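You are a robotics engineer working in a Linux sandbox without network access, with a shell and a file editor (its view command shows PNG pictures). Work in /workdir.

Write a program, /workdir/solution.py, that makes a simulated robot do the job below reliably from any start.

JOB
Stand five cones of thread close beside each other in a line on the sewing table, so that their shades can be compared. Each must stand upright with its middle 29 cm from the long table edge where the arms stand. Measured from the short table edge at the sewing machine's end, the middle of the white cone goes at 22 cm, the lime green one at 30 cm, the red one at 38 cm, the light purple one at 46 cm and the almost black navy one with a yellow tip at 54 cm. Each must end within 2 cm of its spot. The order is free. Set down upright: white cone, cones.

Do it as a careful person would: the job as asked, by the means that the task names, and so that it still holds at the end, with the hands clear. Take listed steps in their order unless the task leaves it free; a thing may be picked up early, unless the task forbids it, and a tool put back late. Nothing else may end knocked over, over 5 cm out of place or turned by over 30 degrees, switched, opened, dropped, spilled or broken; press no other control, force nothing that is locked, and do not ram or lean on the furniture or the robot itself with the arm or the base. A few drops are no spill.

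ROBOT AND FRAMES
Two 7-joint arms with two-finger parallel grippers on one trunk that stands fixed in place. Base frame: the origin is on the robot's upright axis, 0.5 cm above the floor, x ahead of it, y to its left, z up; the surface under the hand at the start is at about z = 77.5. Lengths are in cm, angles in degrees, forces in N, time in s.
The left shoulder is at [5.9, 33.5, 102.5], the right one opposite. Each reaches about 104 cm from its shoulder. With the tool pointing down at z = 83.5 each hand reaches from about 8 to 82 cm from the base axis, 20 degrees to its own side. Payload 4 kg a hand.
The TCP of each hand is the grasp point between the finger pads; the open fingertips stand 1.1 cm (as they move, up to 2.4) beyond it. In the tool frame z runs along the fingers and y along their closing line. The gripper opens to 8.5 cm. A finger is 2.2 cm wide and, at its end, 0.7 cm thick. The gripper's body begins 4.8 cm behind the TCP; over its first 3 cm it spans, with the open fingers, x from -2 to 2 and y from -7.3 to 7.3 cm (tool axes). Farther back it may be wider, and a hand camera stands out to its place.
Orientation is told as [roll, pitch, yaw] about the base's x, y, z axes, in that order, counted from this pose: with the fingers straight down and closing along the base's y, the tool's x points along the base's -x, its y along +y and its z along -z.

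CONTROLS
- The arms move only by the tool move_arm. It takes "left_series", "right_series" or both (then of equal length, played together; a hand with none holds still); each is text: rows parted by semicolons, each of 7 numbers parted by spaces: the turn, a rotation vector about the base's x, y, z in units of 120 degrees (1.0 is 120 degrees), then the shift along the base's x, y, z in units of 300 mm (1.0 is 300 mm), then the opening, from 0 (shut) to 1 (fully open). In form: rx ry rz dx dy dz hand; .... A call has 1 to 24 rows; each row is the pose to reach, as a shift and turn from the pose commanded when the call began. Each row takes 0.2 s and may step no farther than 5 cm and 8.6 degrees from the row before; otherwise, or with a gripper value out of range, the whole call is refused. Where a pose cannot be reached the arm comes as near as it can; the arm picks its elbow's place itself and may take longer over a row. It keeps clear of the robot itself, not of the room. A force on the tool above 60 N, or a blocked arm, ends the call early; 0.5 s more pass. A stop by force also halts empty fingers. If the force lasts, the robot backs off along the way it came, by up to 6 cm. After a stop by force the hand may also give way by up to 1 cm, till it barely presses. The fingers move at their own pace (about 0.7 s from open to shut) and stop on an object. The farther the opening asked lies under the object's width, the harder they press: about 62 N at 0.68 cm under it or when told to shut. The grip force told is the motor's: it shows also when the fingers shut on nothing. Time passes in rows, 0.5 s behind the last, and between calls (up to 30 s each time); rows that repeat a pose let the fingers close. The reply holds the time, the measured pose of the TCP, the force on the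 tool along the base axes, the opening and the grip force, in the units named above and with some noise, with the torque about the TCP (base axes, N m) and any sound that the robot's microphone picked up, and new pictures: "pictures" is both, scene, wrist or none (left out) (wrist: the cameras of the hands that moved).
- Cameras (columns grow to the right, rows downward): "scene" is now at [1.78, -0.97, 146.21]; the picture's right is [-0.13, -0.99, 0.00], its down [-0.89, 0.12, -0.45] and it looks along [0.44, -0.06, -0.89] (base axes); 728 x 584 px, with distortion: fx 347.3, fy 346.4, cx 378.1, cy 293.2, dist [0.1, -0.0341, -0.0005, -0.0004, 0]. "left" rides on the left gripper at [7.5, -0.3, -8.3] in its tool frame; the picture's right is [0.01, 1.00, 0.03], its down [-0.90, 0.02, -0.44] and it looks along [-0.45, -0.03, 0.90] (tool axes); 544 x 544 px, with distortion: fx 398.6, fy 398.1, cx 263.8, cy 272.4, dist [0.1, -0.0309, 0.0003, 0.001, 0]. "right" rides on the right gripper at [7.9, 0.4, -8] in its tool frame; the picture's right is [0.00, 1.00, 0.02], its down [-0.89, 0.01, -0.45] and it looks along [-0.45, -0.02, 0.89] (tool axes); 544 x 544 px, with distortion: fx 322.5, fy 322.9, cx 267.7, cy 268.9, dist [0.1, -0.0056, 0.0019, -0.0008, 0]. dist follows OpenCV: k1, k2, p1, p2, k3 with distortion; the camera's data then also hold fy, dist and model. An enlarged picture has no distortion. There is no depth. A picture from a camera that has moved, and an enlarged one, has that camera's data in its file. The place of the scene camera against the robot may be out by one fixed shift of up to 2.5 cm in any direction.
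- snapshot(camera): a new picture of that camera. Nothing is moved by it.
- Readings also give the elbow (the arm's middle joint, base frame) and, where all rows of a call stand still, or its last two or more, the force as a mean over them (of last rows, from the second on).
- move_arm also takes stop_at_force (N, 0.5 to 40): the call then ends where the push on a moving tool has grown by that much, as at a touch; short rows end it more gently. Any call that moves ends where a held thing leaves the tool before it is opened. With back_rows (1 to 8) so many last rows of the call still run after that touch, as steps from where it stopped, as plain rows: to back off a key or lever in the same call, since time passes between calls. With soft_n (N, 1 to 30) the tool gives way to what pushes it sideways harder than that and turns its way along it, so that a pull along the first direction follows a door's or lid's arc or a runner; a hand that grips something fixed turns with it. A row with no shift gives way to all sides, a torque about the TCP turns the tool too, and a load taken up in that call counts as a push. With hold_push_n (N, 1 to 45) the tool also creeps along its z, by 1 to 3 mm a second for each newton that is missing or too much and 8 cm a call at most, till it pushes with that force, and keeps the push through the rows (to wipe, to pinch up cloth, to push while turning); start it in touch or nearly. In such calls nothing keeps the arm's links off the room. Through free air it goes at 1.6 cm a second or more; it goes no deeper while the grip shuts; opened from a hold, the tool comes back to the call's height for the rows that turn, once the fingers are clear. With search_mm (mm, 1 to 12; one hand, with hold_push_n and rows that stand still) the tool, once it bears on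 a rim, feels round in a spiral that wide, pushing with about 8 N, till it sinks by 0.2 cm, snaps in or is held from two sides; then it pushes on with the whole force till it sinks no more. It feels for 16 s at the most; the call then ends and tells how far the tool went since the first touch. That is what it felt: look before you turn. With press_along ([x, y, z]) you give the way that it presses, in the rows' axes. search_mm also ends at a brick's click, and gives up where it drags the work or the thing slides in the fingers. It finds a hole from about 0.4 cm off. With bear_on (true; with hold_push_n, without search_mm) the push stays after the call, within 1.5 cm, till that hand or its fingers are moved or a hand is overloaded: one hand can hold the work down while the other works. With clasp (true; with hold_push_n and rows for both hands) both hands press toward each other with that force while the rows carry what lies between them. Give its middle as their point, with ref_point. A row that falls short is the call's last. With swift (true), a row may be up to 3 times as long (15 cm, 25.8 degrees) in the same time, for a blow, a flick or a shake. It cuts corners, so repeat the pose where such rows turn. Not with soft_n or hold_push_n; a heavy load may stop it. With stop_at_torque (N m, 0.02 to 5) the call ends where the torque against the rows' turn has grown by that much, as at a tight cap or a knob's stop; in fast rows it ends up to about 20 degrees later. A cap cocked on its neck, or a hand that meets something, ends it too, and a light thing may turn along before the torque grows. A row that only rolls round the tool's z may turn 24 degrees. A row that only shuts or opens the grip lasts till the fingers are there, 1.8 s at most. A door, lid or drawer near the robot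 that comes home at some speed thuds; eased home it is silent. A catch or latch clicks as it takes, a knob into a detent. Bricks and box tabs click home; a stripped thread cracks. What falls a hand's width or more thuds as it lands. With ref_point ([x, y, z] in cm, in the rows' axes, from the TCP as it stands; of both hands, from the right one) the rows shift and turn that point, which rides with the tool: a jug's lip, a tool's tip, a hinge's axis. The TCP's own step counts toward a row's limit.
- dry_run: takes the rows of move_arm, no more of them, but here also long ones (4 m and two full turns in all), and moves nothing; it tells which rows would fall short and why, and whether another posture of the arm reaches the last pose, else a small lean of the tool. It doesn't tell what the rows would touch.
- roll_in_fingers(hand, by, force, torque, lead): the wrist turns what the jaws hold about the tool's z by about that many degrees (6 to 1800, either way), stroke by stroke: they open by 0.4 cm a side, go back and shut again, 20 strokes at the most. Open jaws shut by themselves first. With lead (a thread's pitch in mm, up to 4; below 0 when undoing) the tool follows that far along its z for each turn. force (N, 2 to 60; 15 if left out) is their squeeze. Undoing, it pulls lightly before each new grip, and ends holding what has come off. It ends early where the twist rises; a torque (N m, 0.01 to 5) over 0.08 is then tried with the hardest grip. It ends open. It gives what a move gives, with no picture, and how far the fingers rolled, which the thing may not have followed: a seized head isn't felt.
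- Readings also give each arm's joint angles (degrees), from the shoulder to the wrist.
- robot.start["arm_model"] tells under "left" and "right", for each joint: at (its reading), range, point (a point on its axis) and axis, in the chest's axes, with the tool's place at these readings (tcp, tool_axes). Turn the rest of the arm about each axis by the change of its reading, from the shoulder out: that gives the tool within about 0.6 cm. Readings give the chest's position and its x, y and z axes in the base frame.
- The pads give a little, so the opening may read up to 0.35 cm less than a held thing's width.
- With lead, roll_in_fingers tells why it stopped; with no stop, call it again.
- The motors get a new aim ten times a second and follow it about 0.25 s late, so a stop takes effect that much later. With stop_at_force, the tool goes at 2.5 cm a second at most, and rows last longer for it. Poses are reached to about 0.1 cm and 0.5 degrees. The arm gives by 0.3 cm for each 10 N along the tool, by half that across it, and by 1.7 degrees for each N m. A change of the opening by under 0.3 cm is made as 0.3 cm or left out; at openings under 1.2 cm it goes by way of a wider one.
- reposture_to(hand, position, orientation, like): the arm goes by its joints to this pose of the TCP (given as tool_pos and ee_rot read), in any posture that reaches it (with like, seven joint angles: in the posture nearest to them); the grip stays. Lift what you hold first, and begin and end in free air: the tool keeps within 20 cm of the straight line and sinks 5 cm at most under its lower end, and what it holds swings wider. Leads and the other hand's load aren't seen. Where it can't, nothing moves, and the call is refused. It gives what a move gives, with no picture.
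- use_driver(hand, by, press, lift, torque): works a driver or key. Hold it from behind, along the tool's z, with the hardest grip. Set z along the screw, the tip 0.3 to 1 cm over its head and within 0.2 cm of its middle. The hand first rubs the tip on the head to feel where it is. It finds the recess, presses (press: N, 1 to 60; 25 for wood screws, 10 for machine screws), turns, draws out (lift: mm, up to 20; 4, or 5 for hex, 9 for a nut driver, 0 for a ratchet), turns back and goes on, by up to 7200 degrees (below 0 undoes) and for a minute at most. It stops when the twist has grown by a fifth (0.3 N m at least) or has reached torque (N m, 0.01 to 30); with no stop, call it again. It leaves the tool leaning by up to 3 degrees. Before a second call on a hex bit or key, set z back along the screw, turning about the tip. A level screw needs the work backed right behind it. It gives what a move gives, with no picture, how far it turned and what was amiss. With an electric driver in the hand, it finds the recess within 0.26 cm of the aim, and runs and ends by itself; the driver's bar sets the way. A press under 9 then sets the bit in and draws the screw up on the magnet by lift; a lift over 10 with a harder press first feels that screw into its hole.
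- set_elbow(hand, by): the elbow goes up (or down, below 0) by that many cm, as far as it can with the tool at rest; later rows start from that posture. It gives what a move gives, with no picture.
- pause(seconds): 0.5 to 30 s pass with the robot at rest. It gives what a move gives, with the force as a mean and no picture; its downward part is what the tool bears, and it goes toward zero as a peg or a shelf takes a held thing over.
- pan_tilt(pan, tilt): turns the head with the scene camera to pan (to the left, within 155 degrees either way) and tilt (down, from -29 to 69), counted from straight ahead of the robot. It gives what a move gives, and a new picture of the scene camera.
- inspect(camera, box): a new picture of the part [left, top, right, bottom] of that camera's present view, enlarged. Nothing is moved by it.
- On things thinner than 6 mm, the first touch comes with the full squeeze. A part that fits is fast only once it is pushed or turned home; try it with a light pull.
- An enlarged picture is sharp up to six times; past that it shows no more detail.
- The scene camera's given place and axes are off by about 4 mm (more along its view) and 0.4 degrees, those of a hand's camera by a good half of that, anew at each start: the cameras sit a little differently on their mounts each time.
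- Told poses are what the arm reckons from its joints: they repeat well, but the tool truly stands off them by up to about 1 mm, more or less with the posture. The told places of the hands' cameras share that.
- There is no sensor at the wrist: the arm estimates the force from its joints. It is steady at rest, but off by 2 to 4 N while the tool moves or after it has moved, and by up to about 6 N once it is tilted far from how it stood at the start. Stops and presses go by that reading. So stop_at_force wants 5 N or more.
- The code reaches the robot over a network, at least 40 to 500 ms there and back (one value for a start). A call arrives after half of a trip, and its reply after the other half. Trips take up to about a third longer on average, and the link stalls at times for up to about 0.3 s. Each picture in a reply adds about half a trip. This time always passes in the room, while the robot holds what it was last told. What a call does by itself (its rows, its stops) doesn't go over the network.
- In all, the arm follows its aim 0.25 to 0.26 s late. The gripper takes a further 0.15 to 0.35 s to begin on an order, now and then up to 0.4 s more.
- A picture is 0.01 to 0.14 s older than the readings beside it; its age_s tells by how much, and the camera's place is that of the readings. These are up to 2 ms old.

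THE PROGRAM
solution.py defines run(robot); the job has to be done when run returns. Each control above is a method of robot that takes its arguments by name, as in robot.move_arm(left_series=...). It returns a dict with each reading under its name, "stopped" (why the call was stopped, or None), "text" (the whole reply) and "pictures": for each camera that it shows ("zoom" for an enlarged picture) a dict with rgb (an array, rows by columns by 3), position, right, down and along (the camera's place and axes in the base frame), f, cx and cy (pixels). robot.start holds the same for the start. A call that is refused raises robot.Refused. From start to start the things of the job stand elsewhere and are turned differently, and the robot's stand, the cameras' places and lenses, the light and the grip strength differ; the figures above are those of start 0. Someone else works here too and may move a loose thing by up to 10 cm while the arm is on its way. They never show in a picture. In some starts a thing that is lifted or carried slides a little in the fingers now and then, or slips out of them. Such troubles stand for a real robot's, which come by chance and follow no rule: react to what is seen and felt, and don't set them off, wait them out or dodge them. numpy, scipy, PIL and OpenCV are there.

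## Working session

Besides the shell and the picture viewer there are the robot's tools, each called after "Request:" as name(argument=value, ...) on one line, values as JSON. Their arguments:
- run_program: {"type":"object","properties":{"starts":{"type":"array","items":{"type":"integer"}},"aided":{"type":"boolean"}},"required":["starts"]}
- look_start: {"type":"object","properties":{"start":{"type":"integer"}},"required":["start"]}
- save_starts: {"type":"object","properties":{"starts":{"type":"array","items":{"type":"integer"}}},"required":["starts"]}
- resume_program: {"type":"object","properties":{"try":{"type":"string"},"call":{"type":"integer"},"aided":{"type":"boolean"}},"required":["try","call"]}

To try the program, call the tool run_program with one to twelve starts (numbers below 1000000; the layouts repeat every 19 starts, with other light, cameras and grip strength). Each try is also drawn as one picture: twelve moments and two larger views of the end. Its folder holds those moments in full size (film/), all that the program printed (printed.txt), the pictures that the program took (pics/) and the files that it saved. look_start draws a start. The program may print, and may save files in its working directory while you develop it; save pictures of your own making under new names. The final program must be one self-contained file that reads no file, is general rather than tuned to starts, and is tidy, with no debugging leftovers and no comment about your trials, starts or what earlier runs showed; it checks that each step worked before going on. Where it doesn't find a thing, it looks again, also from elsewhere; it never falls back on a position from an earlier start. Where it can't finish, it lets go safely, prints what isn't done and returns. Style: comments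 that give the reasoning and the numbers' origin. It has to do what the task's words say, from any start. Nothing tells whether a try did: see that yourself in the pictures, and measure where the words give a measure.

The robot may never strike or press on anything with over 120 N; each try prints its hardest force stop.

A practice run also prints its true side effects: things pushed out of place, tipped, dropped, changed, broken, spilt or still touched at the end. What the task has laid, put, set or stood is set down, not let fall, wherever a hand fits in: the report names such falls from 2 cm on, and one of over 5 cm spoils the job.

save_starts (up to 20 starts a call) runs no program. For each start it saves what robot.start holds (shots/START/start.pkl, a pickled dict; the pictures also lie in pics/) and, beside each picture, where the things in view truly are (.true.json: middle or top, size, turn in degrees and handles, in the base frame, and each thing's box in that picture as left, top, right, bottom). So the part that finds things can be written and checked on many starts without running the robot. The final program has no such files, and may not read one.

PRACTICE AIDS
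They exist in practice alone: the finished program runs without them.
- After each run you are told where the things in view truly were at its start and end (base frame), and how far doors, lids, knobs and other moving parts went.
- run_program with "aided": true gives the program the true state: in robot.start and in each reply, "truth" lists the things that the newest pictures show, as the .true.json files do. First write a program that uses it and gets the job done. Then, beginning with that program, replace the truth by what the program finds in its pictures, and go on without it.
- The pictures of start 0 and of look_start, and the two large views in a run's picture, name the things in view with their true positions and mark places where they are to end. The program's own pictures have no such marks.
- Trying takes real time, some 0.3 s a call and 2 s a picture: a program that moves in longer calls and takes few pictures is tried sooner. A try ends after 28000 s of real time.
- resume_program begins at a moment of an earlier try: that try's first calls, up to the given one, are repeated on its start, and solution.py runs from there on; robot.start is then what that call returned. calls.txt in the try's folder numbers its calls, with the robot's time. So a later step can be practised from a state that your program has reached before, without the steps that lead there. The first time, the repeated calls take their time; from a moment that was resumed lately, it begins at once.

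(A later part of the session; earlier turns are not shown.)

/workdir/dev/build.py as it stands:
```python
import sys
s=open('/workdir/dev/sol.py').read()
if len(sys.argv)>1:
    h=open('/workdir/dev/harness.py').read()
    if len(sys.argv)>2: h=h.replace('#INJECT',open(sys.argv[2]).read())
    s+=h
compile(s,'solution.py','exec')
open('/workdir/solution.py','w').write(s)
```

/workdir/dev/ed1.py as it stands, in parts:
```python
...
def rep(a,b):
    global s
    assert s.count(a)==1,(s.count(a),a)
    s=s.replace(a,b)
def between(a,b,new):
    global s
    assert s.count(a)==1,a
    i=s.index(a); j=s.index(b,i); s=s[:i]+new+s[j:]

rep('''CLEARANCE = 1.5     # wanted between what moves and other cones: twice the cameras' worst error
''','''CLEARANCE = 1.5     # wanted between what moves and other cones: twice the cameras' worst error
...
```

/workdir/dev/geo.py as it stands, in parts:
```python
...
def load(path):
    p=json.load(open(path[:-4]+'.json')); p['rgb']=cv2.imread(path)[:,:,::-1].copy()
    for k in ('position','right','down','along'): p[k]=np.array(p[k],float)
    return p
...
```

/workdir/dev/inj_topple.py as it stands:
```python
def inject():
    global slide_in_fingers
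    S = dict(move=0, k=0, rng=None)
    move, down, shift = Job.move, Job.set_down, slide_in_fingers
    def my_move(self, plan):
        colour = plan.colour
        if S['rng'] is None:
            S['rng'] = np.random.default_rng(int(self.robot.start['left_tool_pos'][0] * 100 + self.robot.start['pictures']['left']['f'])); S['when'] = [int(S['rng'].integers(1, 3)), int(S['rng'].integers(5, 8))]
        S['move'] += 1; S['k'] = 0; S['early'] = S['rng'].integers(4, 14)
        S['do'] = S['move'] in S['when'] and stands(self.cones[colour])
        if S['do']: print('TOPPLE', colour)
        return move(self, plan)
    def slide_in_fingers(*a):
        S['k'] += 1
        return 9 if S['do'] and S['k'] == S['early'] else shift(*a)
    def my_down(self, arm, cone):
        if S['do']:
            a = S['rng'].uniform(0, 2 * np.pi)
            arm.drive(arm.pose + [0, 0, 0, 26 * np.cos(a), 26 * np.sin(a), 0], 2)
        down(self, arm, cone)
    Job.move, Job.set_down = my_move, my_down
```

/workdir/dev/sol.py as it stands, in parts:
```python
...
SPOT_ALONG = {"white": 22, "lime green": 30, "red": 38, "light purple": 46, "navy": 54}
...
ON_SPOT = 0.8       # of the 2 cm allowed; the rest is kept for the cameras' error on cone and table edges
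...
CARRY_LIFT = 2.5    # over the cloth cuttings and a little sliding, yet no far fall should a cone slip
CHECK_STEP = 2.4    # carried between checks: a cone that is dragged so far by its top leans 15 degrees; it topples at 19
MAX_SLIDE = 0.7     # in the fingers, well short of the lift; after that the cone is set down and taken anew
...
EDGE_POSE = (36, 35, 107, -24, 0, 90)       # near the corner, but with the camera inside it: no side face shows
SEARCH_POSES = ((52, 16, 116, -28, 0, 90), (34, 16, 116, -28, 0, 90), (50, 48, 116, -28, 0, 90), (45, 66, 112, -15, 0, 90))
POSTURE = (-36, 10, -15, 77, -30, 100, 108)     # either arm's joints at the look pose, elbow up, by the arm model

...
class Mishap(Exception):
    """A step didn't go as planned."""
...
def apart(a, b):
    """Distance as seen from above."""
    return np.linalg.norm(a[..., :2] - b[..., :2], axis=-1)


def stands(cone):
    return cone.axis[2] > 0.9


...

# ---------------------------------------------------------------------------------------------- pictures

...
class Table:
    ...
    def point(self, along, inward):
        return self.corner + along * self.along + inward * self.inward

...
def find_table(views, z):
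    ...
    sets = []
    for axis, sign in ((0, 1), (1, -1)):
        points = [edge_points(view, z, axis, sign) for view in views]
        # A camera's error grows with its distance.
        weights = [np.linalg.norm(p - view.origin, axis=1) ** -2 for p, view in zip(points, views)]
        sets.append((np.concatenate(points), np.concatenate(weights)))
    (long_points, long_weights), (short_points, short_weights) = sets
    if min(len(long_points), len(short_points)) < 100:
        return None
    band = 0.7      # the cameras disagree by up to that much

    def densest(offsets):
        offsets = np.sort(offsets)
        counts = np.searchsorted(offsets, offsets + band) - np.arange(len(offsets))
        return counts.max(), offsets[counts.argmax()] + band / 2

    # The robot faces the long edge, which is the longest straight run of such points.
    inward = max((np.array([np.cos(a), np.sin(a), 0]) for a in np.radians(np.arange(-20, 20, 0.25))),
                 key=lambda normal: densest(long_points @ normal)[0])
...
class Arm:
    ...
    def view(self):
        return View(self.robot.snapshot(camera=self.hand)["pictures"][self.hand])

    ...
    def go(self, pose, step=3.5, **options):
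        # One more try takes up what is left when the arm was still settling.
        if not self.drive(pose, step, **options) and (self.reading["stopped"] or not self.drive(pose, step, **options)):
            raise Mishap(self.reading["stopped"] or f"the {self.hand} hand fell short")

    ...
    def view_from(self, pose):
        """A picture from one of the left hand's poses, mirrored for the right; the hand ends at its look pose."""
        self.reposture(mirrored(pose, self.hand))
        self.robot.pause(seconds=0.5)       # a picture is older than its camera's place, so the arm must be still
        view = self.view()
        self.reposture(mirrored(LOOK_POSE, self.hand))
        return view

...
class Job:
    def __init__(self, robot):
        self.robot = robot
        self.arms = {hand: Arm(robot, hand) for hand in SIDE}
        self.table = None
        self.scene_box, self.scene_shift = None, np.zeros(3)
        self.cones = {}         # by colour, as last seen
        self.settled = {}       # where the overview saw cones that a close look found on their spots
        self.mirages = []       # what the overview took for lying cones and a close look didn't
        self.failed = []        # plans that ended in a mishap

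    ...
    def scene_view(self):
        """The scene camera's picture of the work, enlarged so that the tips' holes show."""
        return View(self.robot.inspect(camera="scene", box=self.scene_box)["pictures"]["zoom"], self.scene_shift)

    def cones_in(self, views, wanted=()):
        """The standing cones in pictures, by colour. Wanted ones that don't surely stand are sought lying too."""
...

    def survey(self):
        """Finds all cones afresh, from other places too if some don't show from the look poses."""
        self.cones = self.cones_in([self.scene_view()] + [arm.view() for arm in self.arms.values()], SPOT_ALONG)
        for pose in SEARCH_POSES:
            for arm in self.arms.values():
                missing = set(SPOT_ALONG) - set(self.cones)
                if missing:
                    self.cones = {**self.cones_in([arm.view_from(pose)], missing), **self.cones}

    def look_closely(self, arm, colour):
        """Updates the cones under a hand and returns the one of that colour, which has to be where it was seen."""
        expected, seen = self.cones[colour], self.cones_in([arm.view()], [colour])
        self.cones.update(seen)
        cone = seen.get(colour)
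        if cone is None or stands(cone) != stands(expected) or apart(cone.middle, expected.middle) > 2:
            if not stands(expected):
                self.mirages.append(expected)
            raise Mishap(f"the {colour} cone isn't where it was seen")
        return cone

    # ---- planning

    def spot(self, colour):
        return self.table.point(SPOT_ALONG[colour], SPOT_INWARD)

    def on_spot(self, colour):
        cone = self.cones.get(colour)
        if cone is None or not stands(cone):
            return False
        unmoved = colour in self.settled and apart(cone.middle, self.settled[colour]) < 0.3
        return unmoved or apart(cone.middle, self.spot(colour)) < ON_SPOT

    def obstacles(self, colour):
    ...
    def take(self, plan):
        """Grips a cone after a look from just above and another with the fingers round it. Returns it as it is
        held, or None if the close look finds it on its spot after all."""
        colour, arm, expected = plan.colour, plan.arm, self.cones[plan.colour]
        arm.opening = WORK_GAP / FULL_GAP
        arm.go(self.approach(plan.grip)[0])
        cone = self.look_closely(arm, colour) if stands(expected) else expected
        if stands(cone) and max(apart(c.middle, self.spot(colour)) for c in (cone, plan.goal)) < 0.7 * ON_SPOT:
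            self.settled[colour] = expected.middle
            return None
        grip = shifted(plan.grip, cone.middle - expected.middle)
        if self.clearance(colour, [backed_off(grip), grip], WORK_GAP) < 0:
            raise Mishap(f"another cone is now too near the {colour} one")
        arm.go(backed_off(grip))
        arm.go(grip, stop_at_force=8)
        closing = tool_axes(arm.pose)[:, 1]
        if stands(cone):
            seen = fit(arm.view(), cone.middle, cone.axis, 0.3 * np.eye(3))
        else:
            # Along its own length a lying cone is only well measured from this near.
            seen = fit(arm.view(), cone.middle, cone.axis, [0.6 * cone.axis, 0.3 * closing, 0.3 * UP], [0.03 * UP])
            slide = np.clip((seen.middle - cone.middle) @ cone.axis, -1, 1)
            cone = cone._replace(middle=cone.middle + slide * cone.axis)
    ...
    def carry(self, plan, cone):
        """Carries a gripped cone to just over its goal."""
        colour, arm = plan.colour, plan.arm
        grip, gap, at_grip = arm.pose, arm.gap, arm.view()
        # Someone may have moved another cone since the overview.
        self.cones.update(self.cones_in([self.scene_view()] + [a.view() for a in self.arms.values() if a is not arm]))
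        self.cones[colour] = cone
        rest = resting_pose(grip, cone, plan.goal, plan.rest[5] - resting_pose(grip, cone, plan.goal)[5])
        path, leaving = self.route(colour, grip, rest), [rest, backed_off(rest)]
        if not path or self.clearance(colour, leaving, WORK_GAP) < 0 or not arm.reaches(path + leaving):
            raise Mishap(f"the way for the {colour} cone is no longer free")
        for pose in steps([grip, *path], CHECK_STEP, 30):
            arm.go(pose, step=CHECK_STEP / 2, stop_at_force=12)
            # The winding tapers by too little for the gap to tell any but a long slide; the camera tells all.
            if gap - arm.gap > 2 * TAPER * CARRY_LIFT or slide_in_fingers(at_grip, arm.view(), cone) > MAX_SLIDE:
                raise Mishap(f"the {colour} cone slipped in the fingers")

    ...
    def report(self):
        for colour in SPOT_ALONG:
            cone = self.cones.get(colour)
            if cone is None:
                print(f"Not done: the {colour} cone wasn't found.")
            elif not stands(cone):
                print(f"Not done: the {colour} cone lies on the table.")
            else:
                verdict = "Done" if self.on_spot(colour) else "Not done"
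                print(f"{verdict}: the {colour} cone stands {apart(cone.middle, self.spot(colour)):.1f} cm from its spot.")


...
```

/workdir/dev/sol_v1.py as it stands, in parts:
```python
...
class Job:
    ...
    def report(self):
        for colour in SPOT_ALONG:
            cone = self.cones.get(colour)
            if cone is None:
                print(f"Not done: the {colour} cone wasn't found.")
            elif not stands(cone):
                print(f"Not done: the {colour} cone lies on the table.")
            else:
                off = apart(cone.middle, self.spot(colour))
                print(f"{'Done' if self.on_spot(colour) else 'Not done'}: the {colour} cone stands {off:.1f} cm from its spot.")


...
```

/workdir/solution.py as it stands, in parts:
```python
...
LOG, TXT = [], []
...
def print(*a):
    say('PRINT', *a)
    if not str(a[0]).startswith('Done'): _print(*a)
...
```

View /workdir/dev/a.png

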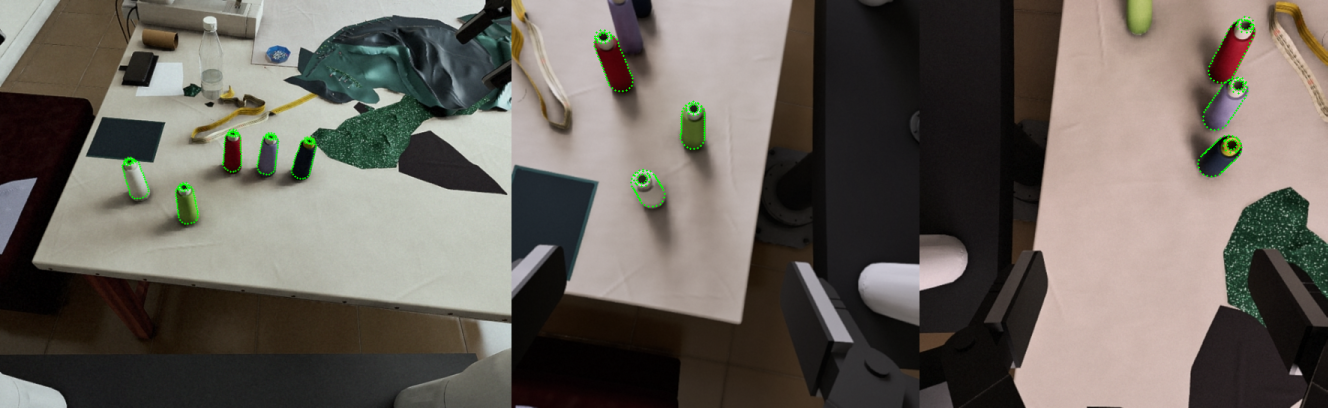

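```bash
cd /workdir/dev; cat > ed5.py <<'E'
exec(open('ed1.py').read().split("rep('''CLEARANCE")[0])
rep('''        self.settled = {}       # where the overview saw cones that a close look found on their spots
''','''        self.overview = {}      # the same by the last overview alone
        self.checked = {}       # by colour, a cone as an overview saw it and as the close look after it did
''')
between('    def survey(self','    # ---- planning','''    def survey(self):
        """Finds all cones afresh, from other places too if some don't show from the look poses."""
        found = self.cones_in([self.scene_view()] + [arm.view() for arm in self.arms.values()], SPOT_ALONG)
        for pose, arm in product(SEARCH_POSES, self.arms.values()):
            missing = set(SPOT_ALONG) - set(found)
            if missing:
                found = {**self.cones_in([arm.view_from(pose)], missing), **found}
        self.overview, self.cones = found, dict(found)
        # A close look knows better, and holds as long as the overview shows no change.
        for colour, (roughly, closely) in self.checked.items():
            if colour in found and apart(found[colour].middle, roughly.middle) < 0.3:
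                self.cones[colour] = closely

    def look_closely(self, arm, colour):
        """Updates the cones under a hand and returns the one of that colour, which has to be where it was seen."""
        expected, seen = self.cones[colour], self.cones_in([arm.view()], [colour])
        self.cones.update(seen)
        self.checked.pop(colour, None)
        cone = seen.get(colour)
        if cone and colour in self.overview:
            self.checked[colour] = self.overview[colour], cone
        if not cone or stands(cone) != stands(expected) or apart(cone.middle, expected.middle) > 2:
            if not stands(expected):
                self.mirages.append(expected)
            raise Mishap(f"the {colour} cone isn't where it was seen")
        return cone

''')
rep('''        if cone is None or not stands(cone):
            return False
        unmoved = colour in self.settled and apart(cone.middle, self.settled[colour]) < 0.3
        return unmoved or apart(cone.middle, self.spot(colour)) < ON_SPOT
''','''        return stands(cone) and apart(cone.middle, self.spot(colour)) < ON_SPOT
''')
rep('''    def on_spot(self, colour):
        cone = self.cones.get(colour)
''','''    def on_spot(self, colour):
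        cone = self.cones[colour]
''')
rep('''            self.settled[colour] = expected.middle
            return None
''','''            return None
        self.checked.pop(colour, None)
''')
open('sol.py','w').write(s)
E
python ed5.py
cat > inj_mess.py <<'E'
def inject():
    # First makes a mess with the program's own means (other goals), then does the real job.
    work, spot, survey = Job.work, Job.spot, Job.survey
    def my_work(self):
        seed = int(self.robot.start['left_tool_pos'][0] * 100 + self.robot.start['pictures']['left']['f'])
        rng = np.random.default_rng(seed); kind = MESS.get(round(self.robot.start['pictures']['left']['f'], 1), seed % 3)
        P = [[(22, 29), (30, 29), (38, 29), (46, 29), (54, 29)],
             [(34, 29), (40.3, 29), (37, 23.3), (30.7, 23.5), (43.4, 23.4)],
             [(26, 29), (34, 31), (42, 28), (50, 29), (30, 23)]][kind]
        mess = {c: P[k] for c, k in zip(SPOT_ALONG, rng.permutation(5))}
        print('MESS', kind, list(mess.values()))
        Job.spot = lambda j, c: j.table.point(*mess[c])
        work(self)
        print('mess made after', sum('NEXT_MOVE' in l for l in TXT), [round(float(apart(k.middle, self.spot(c))), 1) for c, k in self.cones.items()])
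        Job.spot = spot; Job.aim_scene_camera = Job.measure_table = lambda j: None
        self.failed = []
        # Stale beliefs, as if someone had moved a cone since the overview.
        left = [4]
        def my_survey(j):
            survey(j)
            todo = [c for c in j.cones if not j.on_spot(c)]
            if todo and left[0] and rng.random() < 0.6:
                left[0] -= 1
                c = min(todo, key=lambda c: apart(j.cones[c].middle, j.spot(c))) if rng.random() < 0.5 else todo[rng.integers(len(todo))]
                a, r = rng.uniform(0, 6.28), rng.uniform(1, 10)
                j.cones[c] = j.overview[c] = j.cones[c]._replace(middle=j.cones[c].middle + [r * np.cos(a), r * np.sin(a), 0])
                print('STALE', c, round(r, 1))
        Job.survey = my_survey
        work(self)
    Job.work = my_work
MESS = {}
E
python - <<'E'
import pickle
m={}
for k,s in ((2,7),(0,14),(1,16)):
    st=pickle.load(open(f'/workdir/shots/{s}/start.pkl','rb')); m[round(st['pictures']['left']['f'],1)]=k
s=open('inj_mess.py').read().replace('MESS = {}',f'MESS = {m}'); open('inj_mess.py','w').write(s); print(m)
E
cd ..; python dev/build.py h dev/inj_mess.py; grep -n settled solution.py
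```

```text
{379.3: 2, 386.6: 0, 388.6: 1}
```

Request:
run_program(starts=[7,14,16], aided=true)

```text
start 7: the program ran to its end; ended at 857 s after 843 calls; force stops 0; side effects: none; picture: runs/015_start7/film.png
truly, at the start (base frame, cm): cone of thread middle [46.0, 22.2, 84.6], turned 83.0 degrees; table behind the tape measure top [58.7, -1.5, 78.9], turned 83.0 degrees; cone of thread middle [42.9, -3.6, 84.5], turned 83.0 degrees; cone of thread middle [43.4, 9.4, 84.6], turned 83.0 degrees; cone of thread middle [42.3, -37.2, 84.6], turned 152.0 degrees; cone of thread middle [32.6, -18.6, 84.5], turned -154.0 degrees; black crepe offcut middle [59.0, -51.3, 78.9], its own corners [[69.7, -52.0, 78.9], [67.7, -45.5, 78.9], [56.1, -40.4, 78.9], [49.4, -63.3, 78.9]], 100% lying open; lower satin facing middle [67.3, 25.5, 78.9], its own corners [[73.1, 16.2, 78.9], [75.1, 33.1, 78.9], [61.3, 34.8, 78.9], [59.3, 17.9, 78.9]], 100% lying open; upper satin facing middle [67.2, 25.7, 79.0], its own corners [[72.6, 16.9, 79.0], [74.5, 33.0, 79.0], [61.9, 34.5, 79.0], [59.9, 18.4, 79.0]], 100% lying open; glitter sleeve piece middle [72.2, -44.1, 79.0], its own corners [[82.5, -71.9, 79.2], [83.5, -49.6, 79.0], [60.4, -24.9, 79.0], [57.3, -40.1, 79.1]], 100% lying open; lid middle [84.3, 4.0, 98.7], turned 83.0 degrees; glitter edged snippet middle [78.0, -36.7, 78.9], its own corners [[78.0, -39.7, 78.9], [80.7, -36.0, 78.9], [75.5, -35.6, 78.9], [76.1, -38.8, 78.9]], 100% lying open
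truly, at the end (base frame, cm): cone of thread middle [59.2, 14.9, 84.6], turned 67.0 degrees; table behind the tape measure top [58.7, -1.5, 78.9], turned 83.0 degrees; cone of thread middle [58.3, 6.9, 84.5], turned 72.0 degrees; cone of thread middle [57.4, -1.0, 84.6], turned 88.0 degrees; cone of thread middle [56.4, -8.8, 84.6], turned 131.0 degrees; cone of thread middle [55.5, -16.9, 84.5], turned -157.0 degrees
MESS 2 [(42, 28), (50, 29), (34, 31), (26, 29), (30, 23)]
spot err white [-3.28, -19.51, -0.23] navy [-2.9, 24.76, -0.23] scene shift [0.29, 0.92, -2.41]
Looking again: the white cone slipped in the fingers
mess made after 7 [0.1, 0.0, 0.2, 0.2, 0.1]
STALE red 5.5
Looking again: the red cone isn't where it was seen
STALE white 3.2
Looking again: the lime green cone slipped in the fingers
STALE lime green 9.3
STALE navy 5.3
Looking again: the lime green cone slipped in the fingers
TRUE off [0.3, 0.3, 0.4, 0.5, 0.4] tilt [0, 0, 0, 0, 0] rounds 20

start 14: the program ran to its end; ended at 567 s after 617 calls; force stops 0; side effects: none; picture: runs/015_start14/film.png
truly, at the start (base frame, cm): cone of thread middle [41.6, 24.9, 83.4], turned 88.0 degrees; table behind the tape measure top [56.4, 2.4, 77.7], turned 88.0 degrees; cone of thread middle [40.8, -1.1, 83.3], turned 88.0 degrees; cone of thread middle [40.2, 12.0, 83.4], turned 88.0 degrees; cone of thread middle [49.4, -33.2, 83.4], turned -180.0 degrees; cone of thread middle [36.0, -25.2, 83.3], turned 79.0 degrees; black crepe offcut middle [61.1, -47.1, 77.7], its own corners [[71.8, -46.9, 77.7], [69.3, -40.6, 77.7], [57.3, -36.5, 77.7], [52.6, -59.9, 77.7]], 100% lying open; glitter sleeve piece middle [73.6, -38.8, 77.8], its own corners [[86.4, -65.6, 78.0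], [85.4, -43.3, 77.8], [60.2, -20.7, 77.8], [58.4, -36.1, 77.9]], 100% lying open; lower satin facing middle [62.5, 30.1, 77.7], its own corners [[69.1, 21.4, 77.7], [69.7, 38.4, 77.7], [55.8, 38.8, 77.7], [55.2, 21.9, 77.7]], 100% lying open; upper satin facing middle [62.5, 30.3, 77.8], its own corners [[68.6, 22.0, 77.8], [69.1, 38.2, 77.8], [56.3, 38.6, 77.8], [55.8, 22.4, 77.8]], 100% lying open; lid middle [81.4, 10.2, 97.5], turned 88.0 degrees; glitter edged snippet middle [78.7, -30.9, 77.7], its own corners [[79.0, -33.9, 77.7], [81.4, -30.0, 77.7], [76.1, -30.0, 77.7], [77.1, -33.1, 77.7]], 100% lying open; tape measure middle [75.7, -2.8, 78.2], its own corners [[94.4, -28.5, 78.0], [83.2, 5.7, 77.7], [83.0, 5.8, 79.6], [93.3, -29.9, 77.8]], 79% lying open
truly, at the end (base frame, cm): cone of thread middle [55.5, 18.8, 83.4], turned 88.0 degrees; table behind the tape measure top [56.4, 2.4, 77.7], turned 88.0 degrees; cone of thread middle [55.3, 10.6, 83.3], turned 88.0 degrees; cone of thread middle [55.0, 2.6, 83.4], turned 89.0 degrees; cone of thread middle [54.9, -5.5, 83.4], turned -179.0 degrees; cone of thread middle [54.5, -12.9, 83.3], turned 78.0 degrees; upper satin facing middle [62.5, 30.3, 77.8], its own corners [[68.6, 22.0, 77.8], [69.1, 38.2, 77.8], [56.3, 38.6, 77.8], [55.8, 22.4, 77.8]], 100% lying open; lower satin facing middle [62.5, 30.1, 77.7], its own corners [[69.1, 21.4, 77.7], [69.7, 38.4, 77.7], [55.8, 38.8, 77.7], [55.2, 21.9, 77.7]], 100% lying open
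MESS 0 [(54, 29), (38, 29), (30, 29), (22, 29), (46, 29)]
spot err white [-0.9, -31.55, -0.37] navy [0.43, 8.43, -0.37] scene shift [-0.26, -0.78, -2.37]
mess made after 5 [0.2, 0.3, 0.3, 0.3, 0.1]
STALE lime green 6.4
Looking again: the way for the red cone is no longer free
STALE light purple 3.9
STALE light purple 1.6
STALE light purple 4.8
TRUE off [0.4, 0.2, 0.2, 0.3, 0.7] tilt [0, 0, 0, 0, 0] rounds 13

start 16: the program ran to its end; ended at 630 s after 530 calls; force stops 0; side effects: none; picture: runs/015_start16/film.png
truly, at the start (base frame, cm): cone of thread middle [38.1, 18.6, 84.6], turned 87.0 degrees; table behind the tape measure top [52.6, -4.1, 78.9], turned 87.0 degrees; cone of thread middle [36.9, -7.4, 84.5], turned 87.0 degrees; cone of thread middle [36.5, 5.6, 84.6], turned 87.0 degrees; cone of thread middle [42.5, -36.7, 84.6], turned 165.0 degrees; cone of thread middle [31.7, -17.8, 84.5], turned -111.0 degrees; upper satin facing middle [59.0, 23.7, 79.0], its own corners [[65.1, 15.3, 79.0], [65.7, 31.4, 79.0], [53.0, 32.0, 79.0], [52.3, 15.9, 79.0]], 100% lying open; lower satin facing middle [59.1, 23.5, 78.9], its own corners [[65.6, 14.7, 78.9], [66.3, 31.7, 78.9], [52.4, 32.3, 78.9], [51.7, 15.3, 78.9]], 100% lying open; lid middle [77.7, 3.4, 98.7], turned 87.0 degrees; glitter sleeve piece middle [69.2, -45.6, 79.0], its own corners [[81.6, -72.5, 79.2], [80.9, -50.2, 79.0], [56.0, -27.3, 79.0], [54.1, -42.7, 79.1]], 100% lying open; water bottle middle [77.7, 3.4, 89.0], turned 87.0 degrees; glitter edged snippet middle [74.4, -37.7, 78.9], its own corners [[74.6, -40.7, 78.9], [77.1, -36.8, 78.9], [71.8, -36.8, 78.9], [72.7, -40.0, 78.9]], 100% lying open; black crepe offcut middle [56.6, -53.7, 78.9],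 its own corners [[67.3, -53.6, 78.9], [64.8, -47.3, 78.9], [52.9, -43.1, 78.9], [47.9, -66.4, 78.9]], 100% lying open; dark trimming middle [73.2, 3.6, 78.9], its own corners [[73.8, 2.4, 78.9], [73.4, 5.1, 78.9], [72.2, 4.1, 78.9], [72.1, 2.9, 78.9]], 100% lying open; tape measure middle [71.8, -9.6, 79.4], its own corners [[90.2, -35.5, 79.2], [79.4, -1.2, 78.9], [79.2, -1.1, 80.8], [89.0, -37.0, 79.0]], 79% lying open; glitter trimming middle [78.5, 9.0, 79.0], its own corners [[79.5, 6.2, 78.9], [81.7, 10.1, 78.9], [76.1, 11.2, 78.9], [75.8, 8.2, 78.9]], 100% lying open
truly, at the end (base frame, cm): cone of thread middle [51.8, 12.8, 84.6], turned 62.0 degrees; table behind the tape measure top [52.6, -4.1, 78.9], turned 87.0 degrees; cone of thread middle [51.5, 4.6, 84.5], turned 88.0 degrees; cone of thread middle [51.1, -2.9, 84.6], turned 87.0 degrees; cone of thread middle [50.8, -11.2, 84.6], turned -169.0 degrees; cone of thread middle [50.5, -19.3, 84.5], turned 114.0 degrees; upper satin facing middle [59.0, 23.7, 79.0], its own corners [[65.1, 15.3, 79.0], [65.7, 31.4, 79.0], [53.0, 32.0, 79.0], [52.3, 15.9, 79.0]], 100% lying open; lower satin facing middle [59.1, 23.5, 78.9], its own corners [[65.6, 14.7, 78.9], [66.3, 31.7, 78.9], [52.4, 32.3, 78.9], [51.7, 15.3, 78.9]], 100% lying open
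MESS 1 [(37, 23.3), (34, 29), (43.4, 23.4), (30.7, 23.5), (40.3, 29)]
spot err white [-6.52, -14.03, -0.14] navy [0.73, 14.42, -0.14] scene shift [-0.61, 0.92, -1.18]
mess made after 5 [0.3, 0.3, 0.1, 0.1, 0.2]
STALE red 3.0
Looking again: another cone is now too near the navy one
STALE navy 8.9
Looking again: the navy cone isn't where it was seen
STALE lime green 6.0
STALE navy 4.5
TRUE off [0.9, 0.6, 1.1, 0.8, 0.7] tilt [0, 0, 0, 0, 0] rounds 13
```

```bash
cd /workdir; python - <<'E'
import ast,re
s=open('dev/sol.py').read(); t=ast.parse(s)
names=[n.name for n in ast.walk(t) if isinstance(n,(ast.FunctionDef,ast.ClassDef))]+[x.id for n in t.body if isinstance(n,ast.Assign) for tg in n.targets for x in ast.walk(tg) if isinstance(x,ast.Name)]+re.findall(r'self\.(\w+)',s)
print('unused',[n for n in set(names) if len(re.findall(r'\b'+n+r'\b',s))<2])
for f in ast.walk(t):
    if isinstance(f,ast.FunctionDef):
        st={n.id for n in ast.walk(f) if isinstance(n,ast.Name) and isinstance(n.ctx,ast.Store)}|{a.arg for a in f.args.args}; ld={n.id for n in ast.walk(f) if isinstance(n,ast.Name) and isinstance(n.ctx,ast.Load)}
        if st-ld-{'_'}: print(f.name,st-ld)
print('long',[(i+1,len(l)) for i,l in enumerate(s.split('\n')) if len(l)>120])
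E
sed -n 690,800p dev/sol.py
```

```text
unused []
long [(55, 121), (67, 123), (1061, 123)]
    def __init__(self, robot):
        self.robot = robot
        self.arms = {hand: Arm(robot, hand) for hand in SIDE}
        self.table = None
        self.scene_box, self.scene_shift = None, np.zeros(3)
        self.cones = {}         # by colour, as last seen
        self.overview = {}      # the same by the last overview alone
        self.checked = {}       # by colour, a cone as an overview saw it and as the close look after it did
        self.mirages = []       # what the overview took for lying cones and a close look didn't
        self.failed = []        # plans that ended in a mishap

    # ---- looking

    def measure_table(self):
        """Finds the table's height and edges with the hand cameras, from more places if need be."""
        for arm in self.arms.values():
            arm.drive(shifted(arm.pose, UP * max(0, EDGE_POSE[2] + 3 - arm.pose[2])), 3.5)
        z = 78.0    # the job's figure, within about 1 cm; it only serves to recognise the tips
        sightings = []
        for count, pose in enumerate((EDGE_POSE, LOOK_POSE, *SEARCH_POSES), 1):
            for arm in self.arms.values():
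                view = arm.view_from(pose)
                sightings.append((view, standing_cones(view, z)))
            # From the third pose on, both hands have seen the same cones, and so their sight lines cross widely.
            level = tip_height(sightings) if count >= 3 else None
            if level is not None and abs(level - LENGTH - z) < 3:
                self.table = find_table([view for view, _ in sightings], level - LENGTH)
                if self.table:
                    return
        raise Mishap("the table's height and edges weren't found")

    def aim_scene_camera(self):
        """Frames the work. The camera's told place may be 2.5 cm out, so it is shifted till it sees the tips
        where the hand cameras do."""
        whole = View(self.robot.pan_tilt(pan=0, tilt=58)["pictures"]["scene"])
        corners = [self.table.point(along, inward) + UP * height
                   for along in (0, 88) for inward in (0, 40) for height in (0, LENGTH)]
        pixels = np.clip(whole.project(np.array(corners)), 0, whole.size - 1)
        self.scene_box = [int(v) for v in (*pixels.min(0), *pixels.max(0))]
        cones, view = self.cones_in([arm.view() for arm in self.arms.values()]), self.scene_view()
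        matrix, vector = 0.02 * np.eye(3), np.zeros(3)      # the small prior settles the shift along the view
        for colour, seen in standing_cones(view, self.table.z).items():
            # A slanting view makes up to 5 cm of that shift; a cone that is farther off was moved meanwhile.
            if colour in cones and apart(seen.middle, cones[colour].middle) < 5:
                ray = unit(seen.middle + UP * LENGTH / 2 - view.origin)
                across = np.eye(3) - np.outer(ray, ray)
                matrix += across
                vector += across @ (cones[colour].middle - seen.middle)
        self.scene_shift = np.linalg.solve(matrix, vector)

    def scene_view(self):
        """The scene camera's picture of the work, enlarged so that the tips' holes show."""
        return View(self.robot.inspect(camera="scene", box=self.scene_box)["pictures"]["zoom"], self.scene_shift)

    def cones_in(self, views, wanted=()):
        """The standing cones in pictures, by colour. Wanted ones that don't surely stand are sought lying too."""
        seen = defaultdict(list)
        for view in views:
            for colour, cone in standing_cones(view, self.table.z).items():
                if self.table.carries(cone.middle):
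                    seen[colour].append(cone)
        standing = {colour: consensus(cones) for colour, cones in seen.items()}
        doubtful = [c for c in wanted if c not in standing or standing[c].match < GOOD_MATCH * min(len(views), 2)]
        for view in views if doubtful else ():
            for colour, cone in lying_cones(view, self.table, [*standing.values(), *self.mirages]).items():
                if colour in doubtful:
                    seen[colour].append(cone)
        return {colour: consensus(cones) for colour, cones in seen.items()}

    def survey(self):
        """Finds all cones afresh, from other places too if some don't show from the look poses."""
        found = self.cones_in([self.scene_view()] + [arm.view() for arm in self.arms.values()], SPOT_ALONG)
        for pose, arm in product(SEARCH_POSES, self.arms.values()):
            missing = set(SPOT_ALONG) - set(found)
            if missing:
                found = {**self.cones_in([arm.view_from(pose)], missing), **found}
        self.overview, self.cones = found, dict(found)
        # A close look knows better, and holds as long as the overview shows no change.
        for colour, (roughly, closely) in self.checked.items():
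            if colour in found and apart(found[colour].middle, roughly.middle) < 0.3:
                self.cones[colour] = closely

    def look_closely(self, arm, colour):
        """Updates the cones under a hand and returns the one of that colour, which has to be where it was seen."""
        expected, seen = self.cones[colour], self.cones_in([arm.view()], [colour])
        self.cones.update(seen)
        self.checked.pop(colour, None)
        cone = seen.get(colour)
        if cone and colour in self.overview:
            self.checked[colour] = self.overview[colour], cone
        if not cone or stands(cone) != stands(expected) or apart(cone.middle, expected.middle) > 2:
            if not stands(expected):
                self.mirages.append(expected)
            raise Mishap(f"the {colour} cone isn't where it was seen")
        return cone

    # ---- planning

    def spot(self, colour):
        return self.table.point(SPOT_ALONG[colour], SPOT_INWARD)

    def on_spot(self, colour):
        cone = self.cones[colour]
        return stands(cone) and apart(cone.middle, self.spot(colour)) < ON_SPOT

    def obstacles(self, colour):
        return np.reshape([cone_spheres(cone) for other, cone in self.cones.items() if other != colour], (-1, 4))

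    def room_at(self, colour, points):
        """How far points are from the axes of the other cones, as seen from above."""
        return apart(points[..., None, :], self.obstacles(colour)).min(-1, initial=np.inf)
```

```bash
cd /workdir/dev; cat > ed6.py <<'E'
exec(open('ed1.py').read().split("rep('''CLEARANCE")[0])
rep("# carried between checks: a cone that is dragged so far by its top leans 15 degrees; it topples at 19","# carried between checks: a cone dragged so far by its top leans 15 degrees; it topples at 19")
rep("SEARCH_POSES = ((52, 16, 116, -28, 0, 90), (34, 16, 116, -28, 0, 90), (50,","SEARCH_POSES = ((52, 16, 116, -28, 0, 90), (34, 16, 116, -28, 0, 90),\n                (50,")
rep('''                print(f"{verdict}: the {colour} cone stands {apart(cone.middle, self.spot(colour)):.1f} cm from its spot.")
''','''                off = apart(cone.middle, self.spot(colour))
                print(f"{verdict}: the {colour} cone stands {off:.1f} cm from its spot.")
''')
rep('''        if stands(cone) and max(apart(c.middle''','''        # The overview had it off its spot, so the close look has to say otherwise by a clear margin.
        if stands(cone) and max(apart(c.middle''')
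rep("arm.go(grip, stop_at_force=8)","arm.go(grip, stop_at_force=8)       # twice the drift of the force reading")
rep("arm.go(pose, step=CHECK_STEP / 2, stop_at_force=12)","arm.go(pose, step=CHECK_STEP / 2, stop_at_force=12)     # twice the drift of a hand that tilts")
open('sol.py','w').write(s)
E
python ed6.py; cd ..; python dev/build.py; cp dev/sol.py dev/sol_v5.py; tail -12 solution.py; python -c "print([(n,n%19) for n in range(50001,50001+19*101,101)])"
```

```text
                verdict = "Done" if self.on_spot(colour) else "Not done"
                off = apart(cone.middle, self.spot(colour))
                print(f"{verdict}: the {colour} cone stands {off:.1f} cm from its spot.")


def run(robot):
    job = Job(robot)
    try:
        job.work()
    except (Mishap, robot.Refused) as trouble:
        print(f"Stopped: {trouble}")
    job.report()
[(50001, 12), (50102, 18), (50203, 5), (50304, 11), (50405, 17), (50506, 4), (50607, 10), (50708, 16), (50809, 3), (50910, 9), (51011, 15), (51112, 2), (51213, 8), (51314, 14), (51415, 1), (51516, 7), (51617, 13), (51718, 0), (51819, 6)]
```

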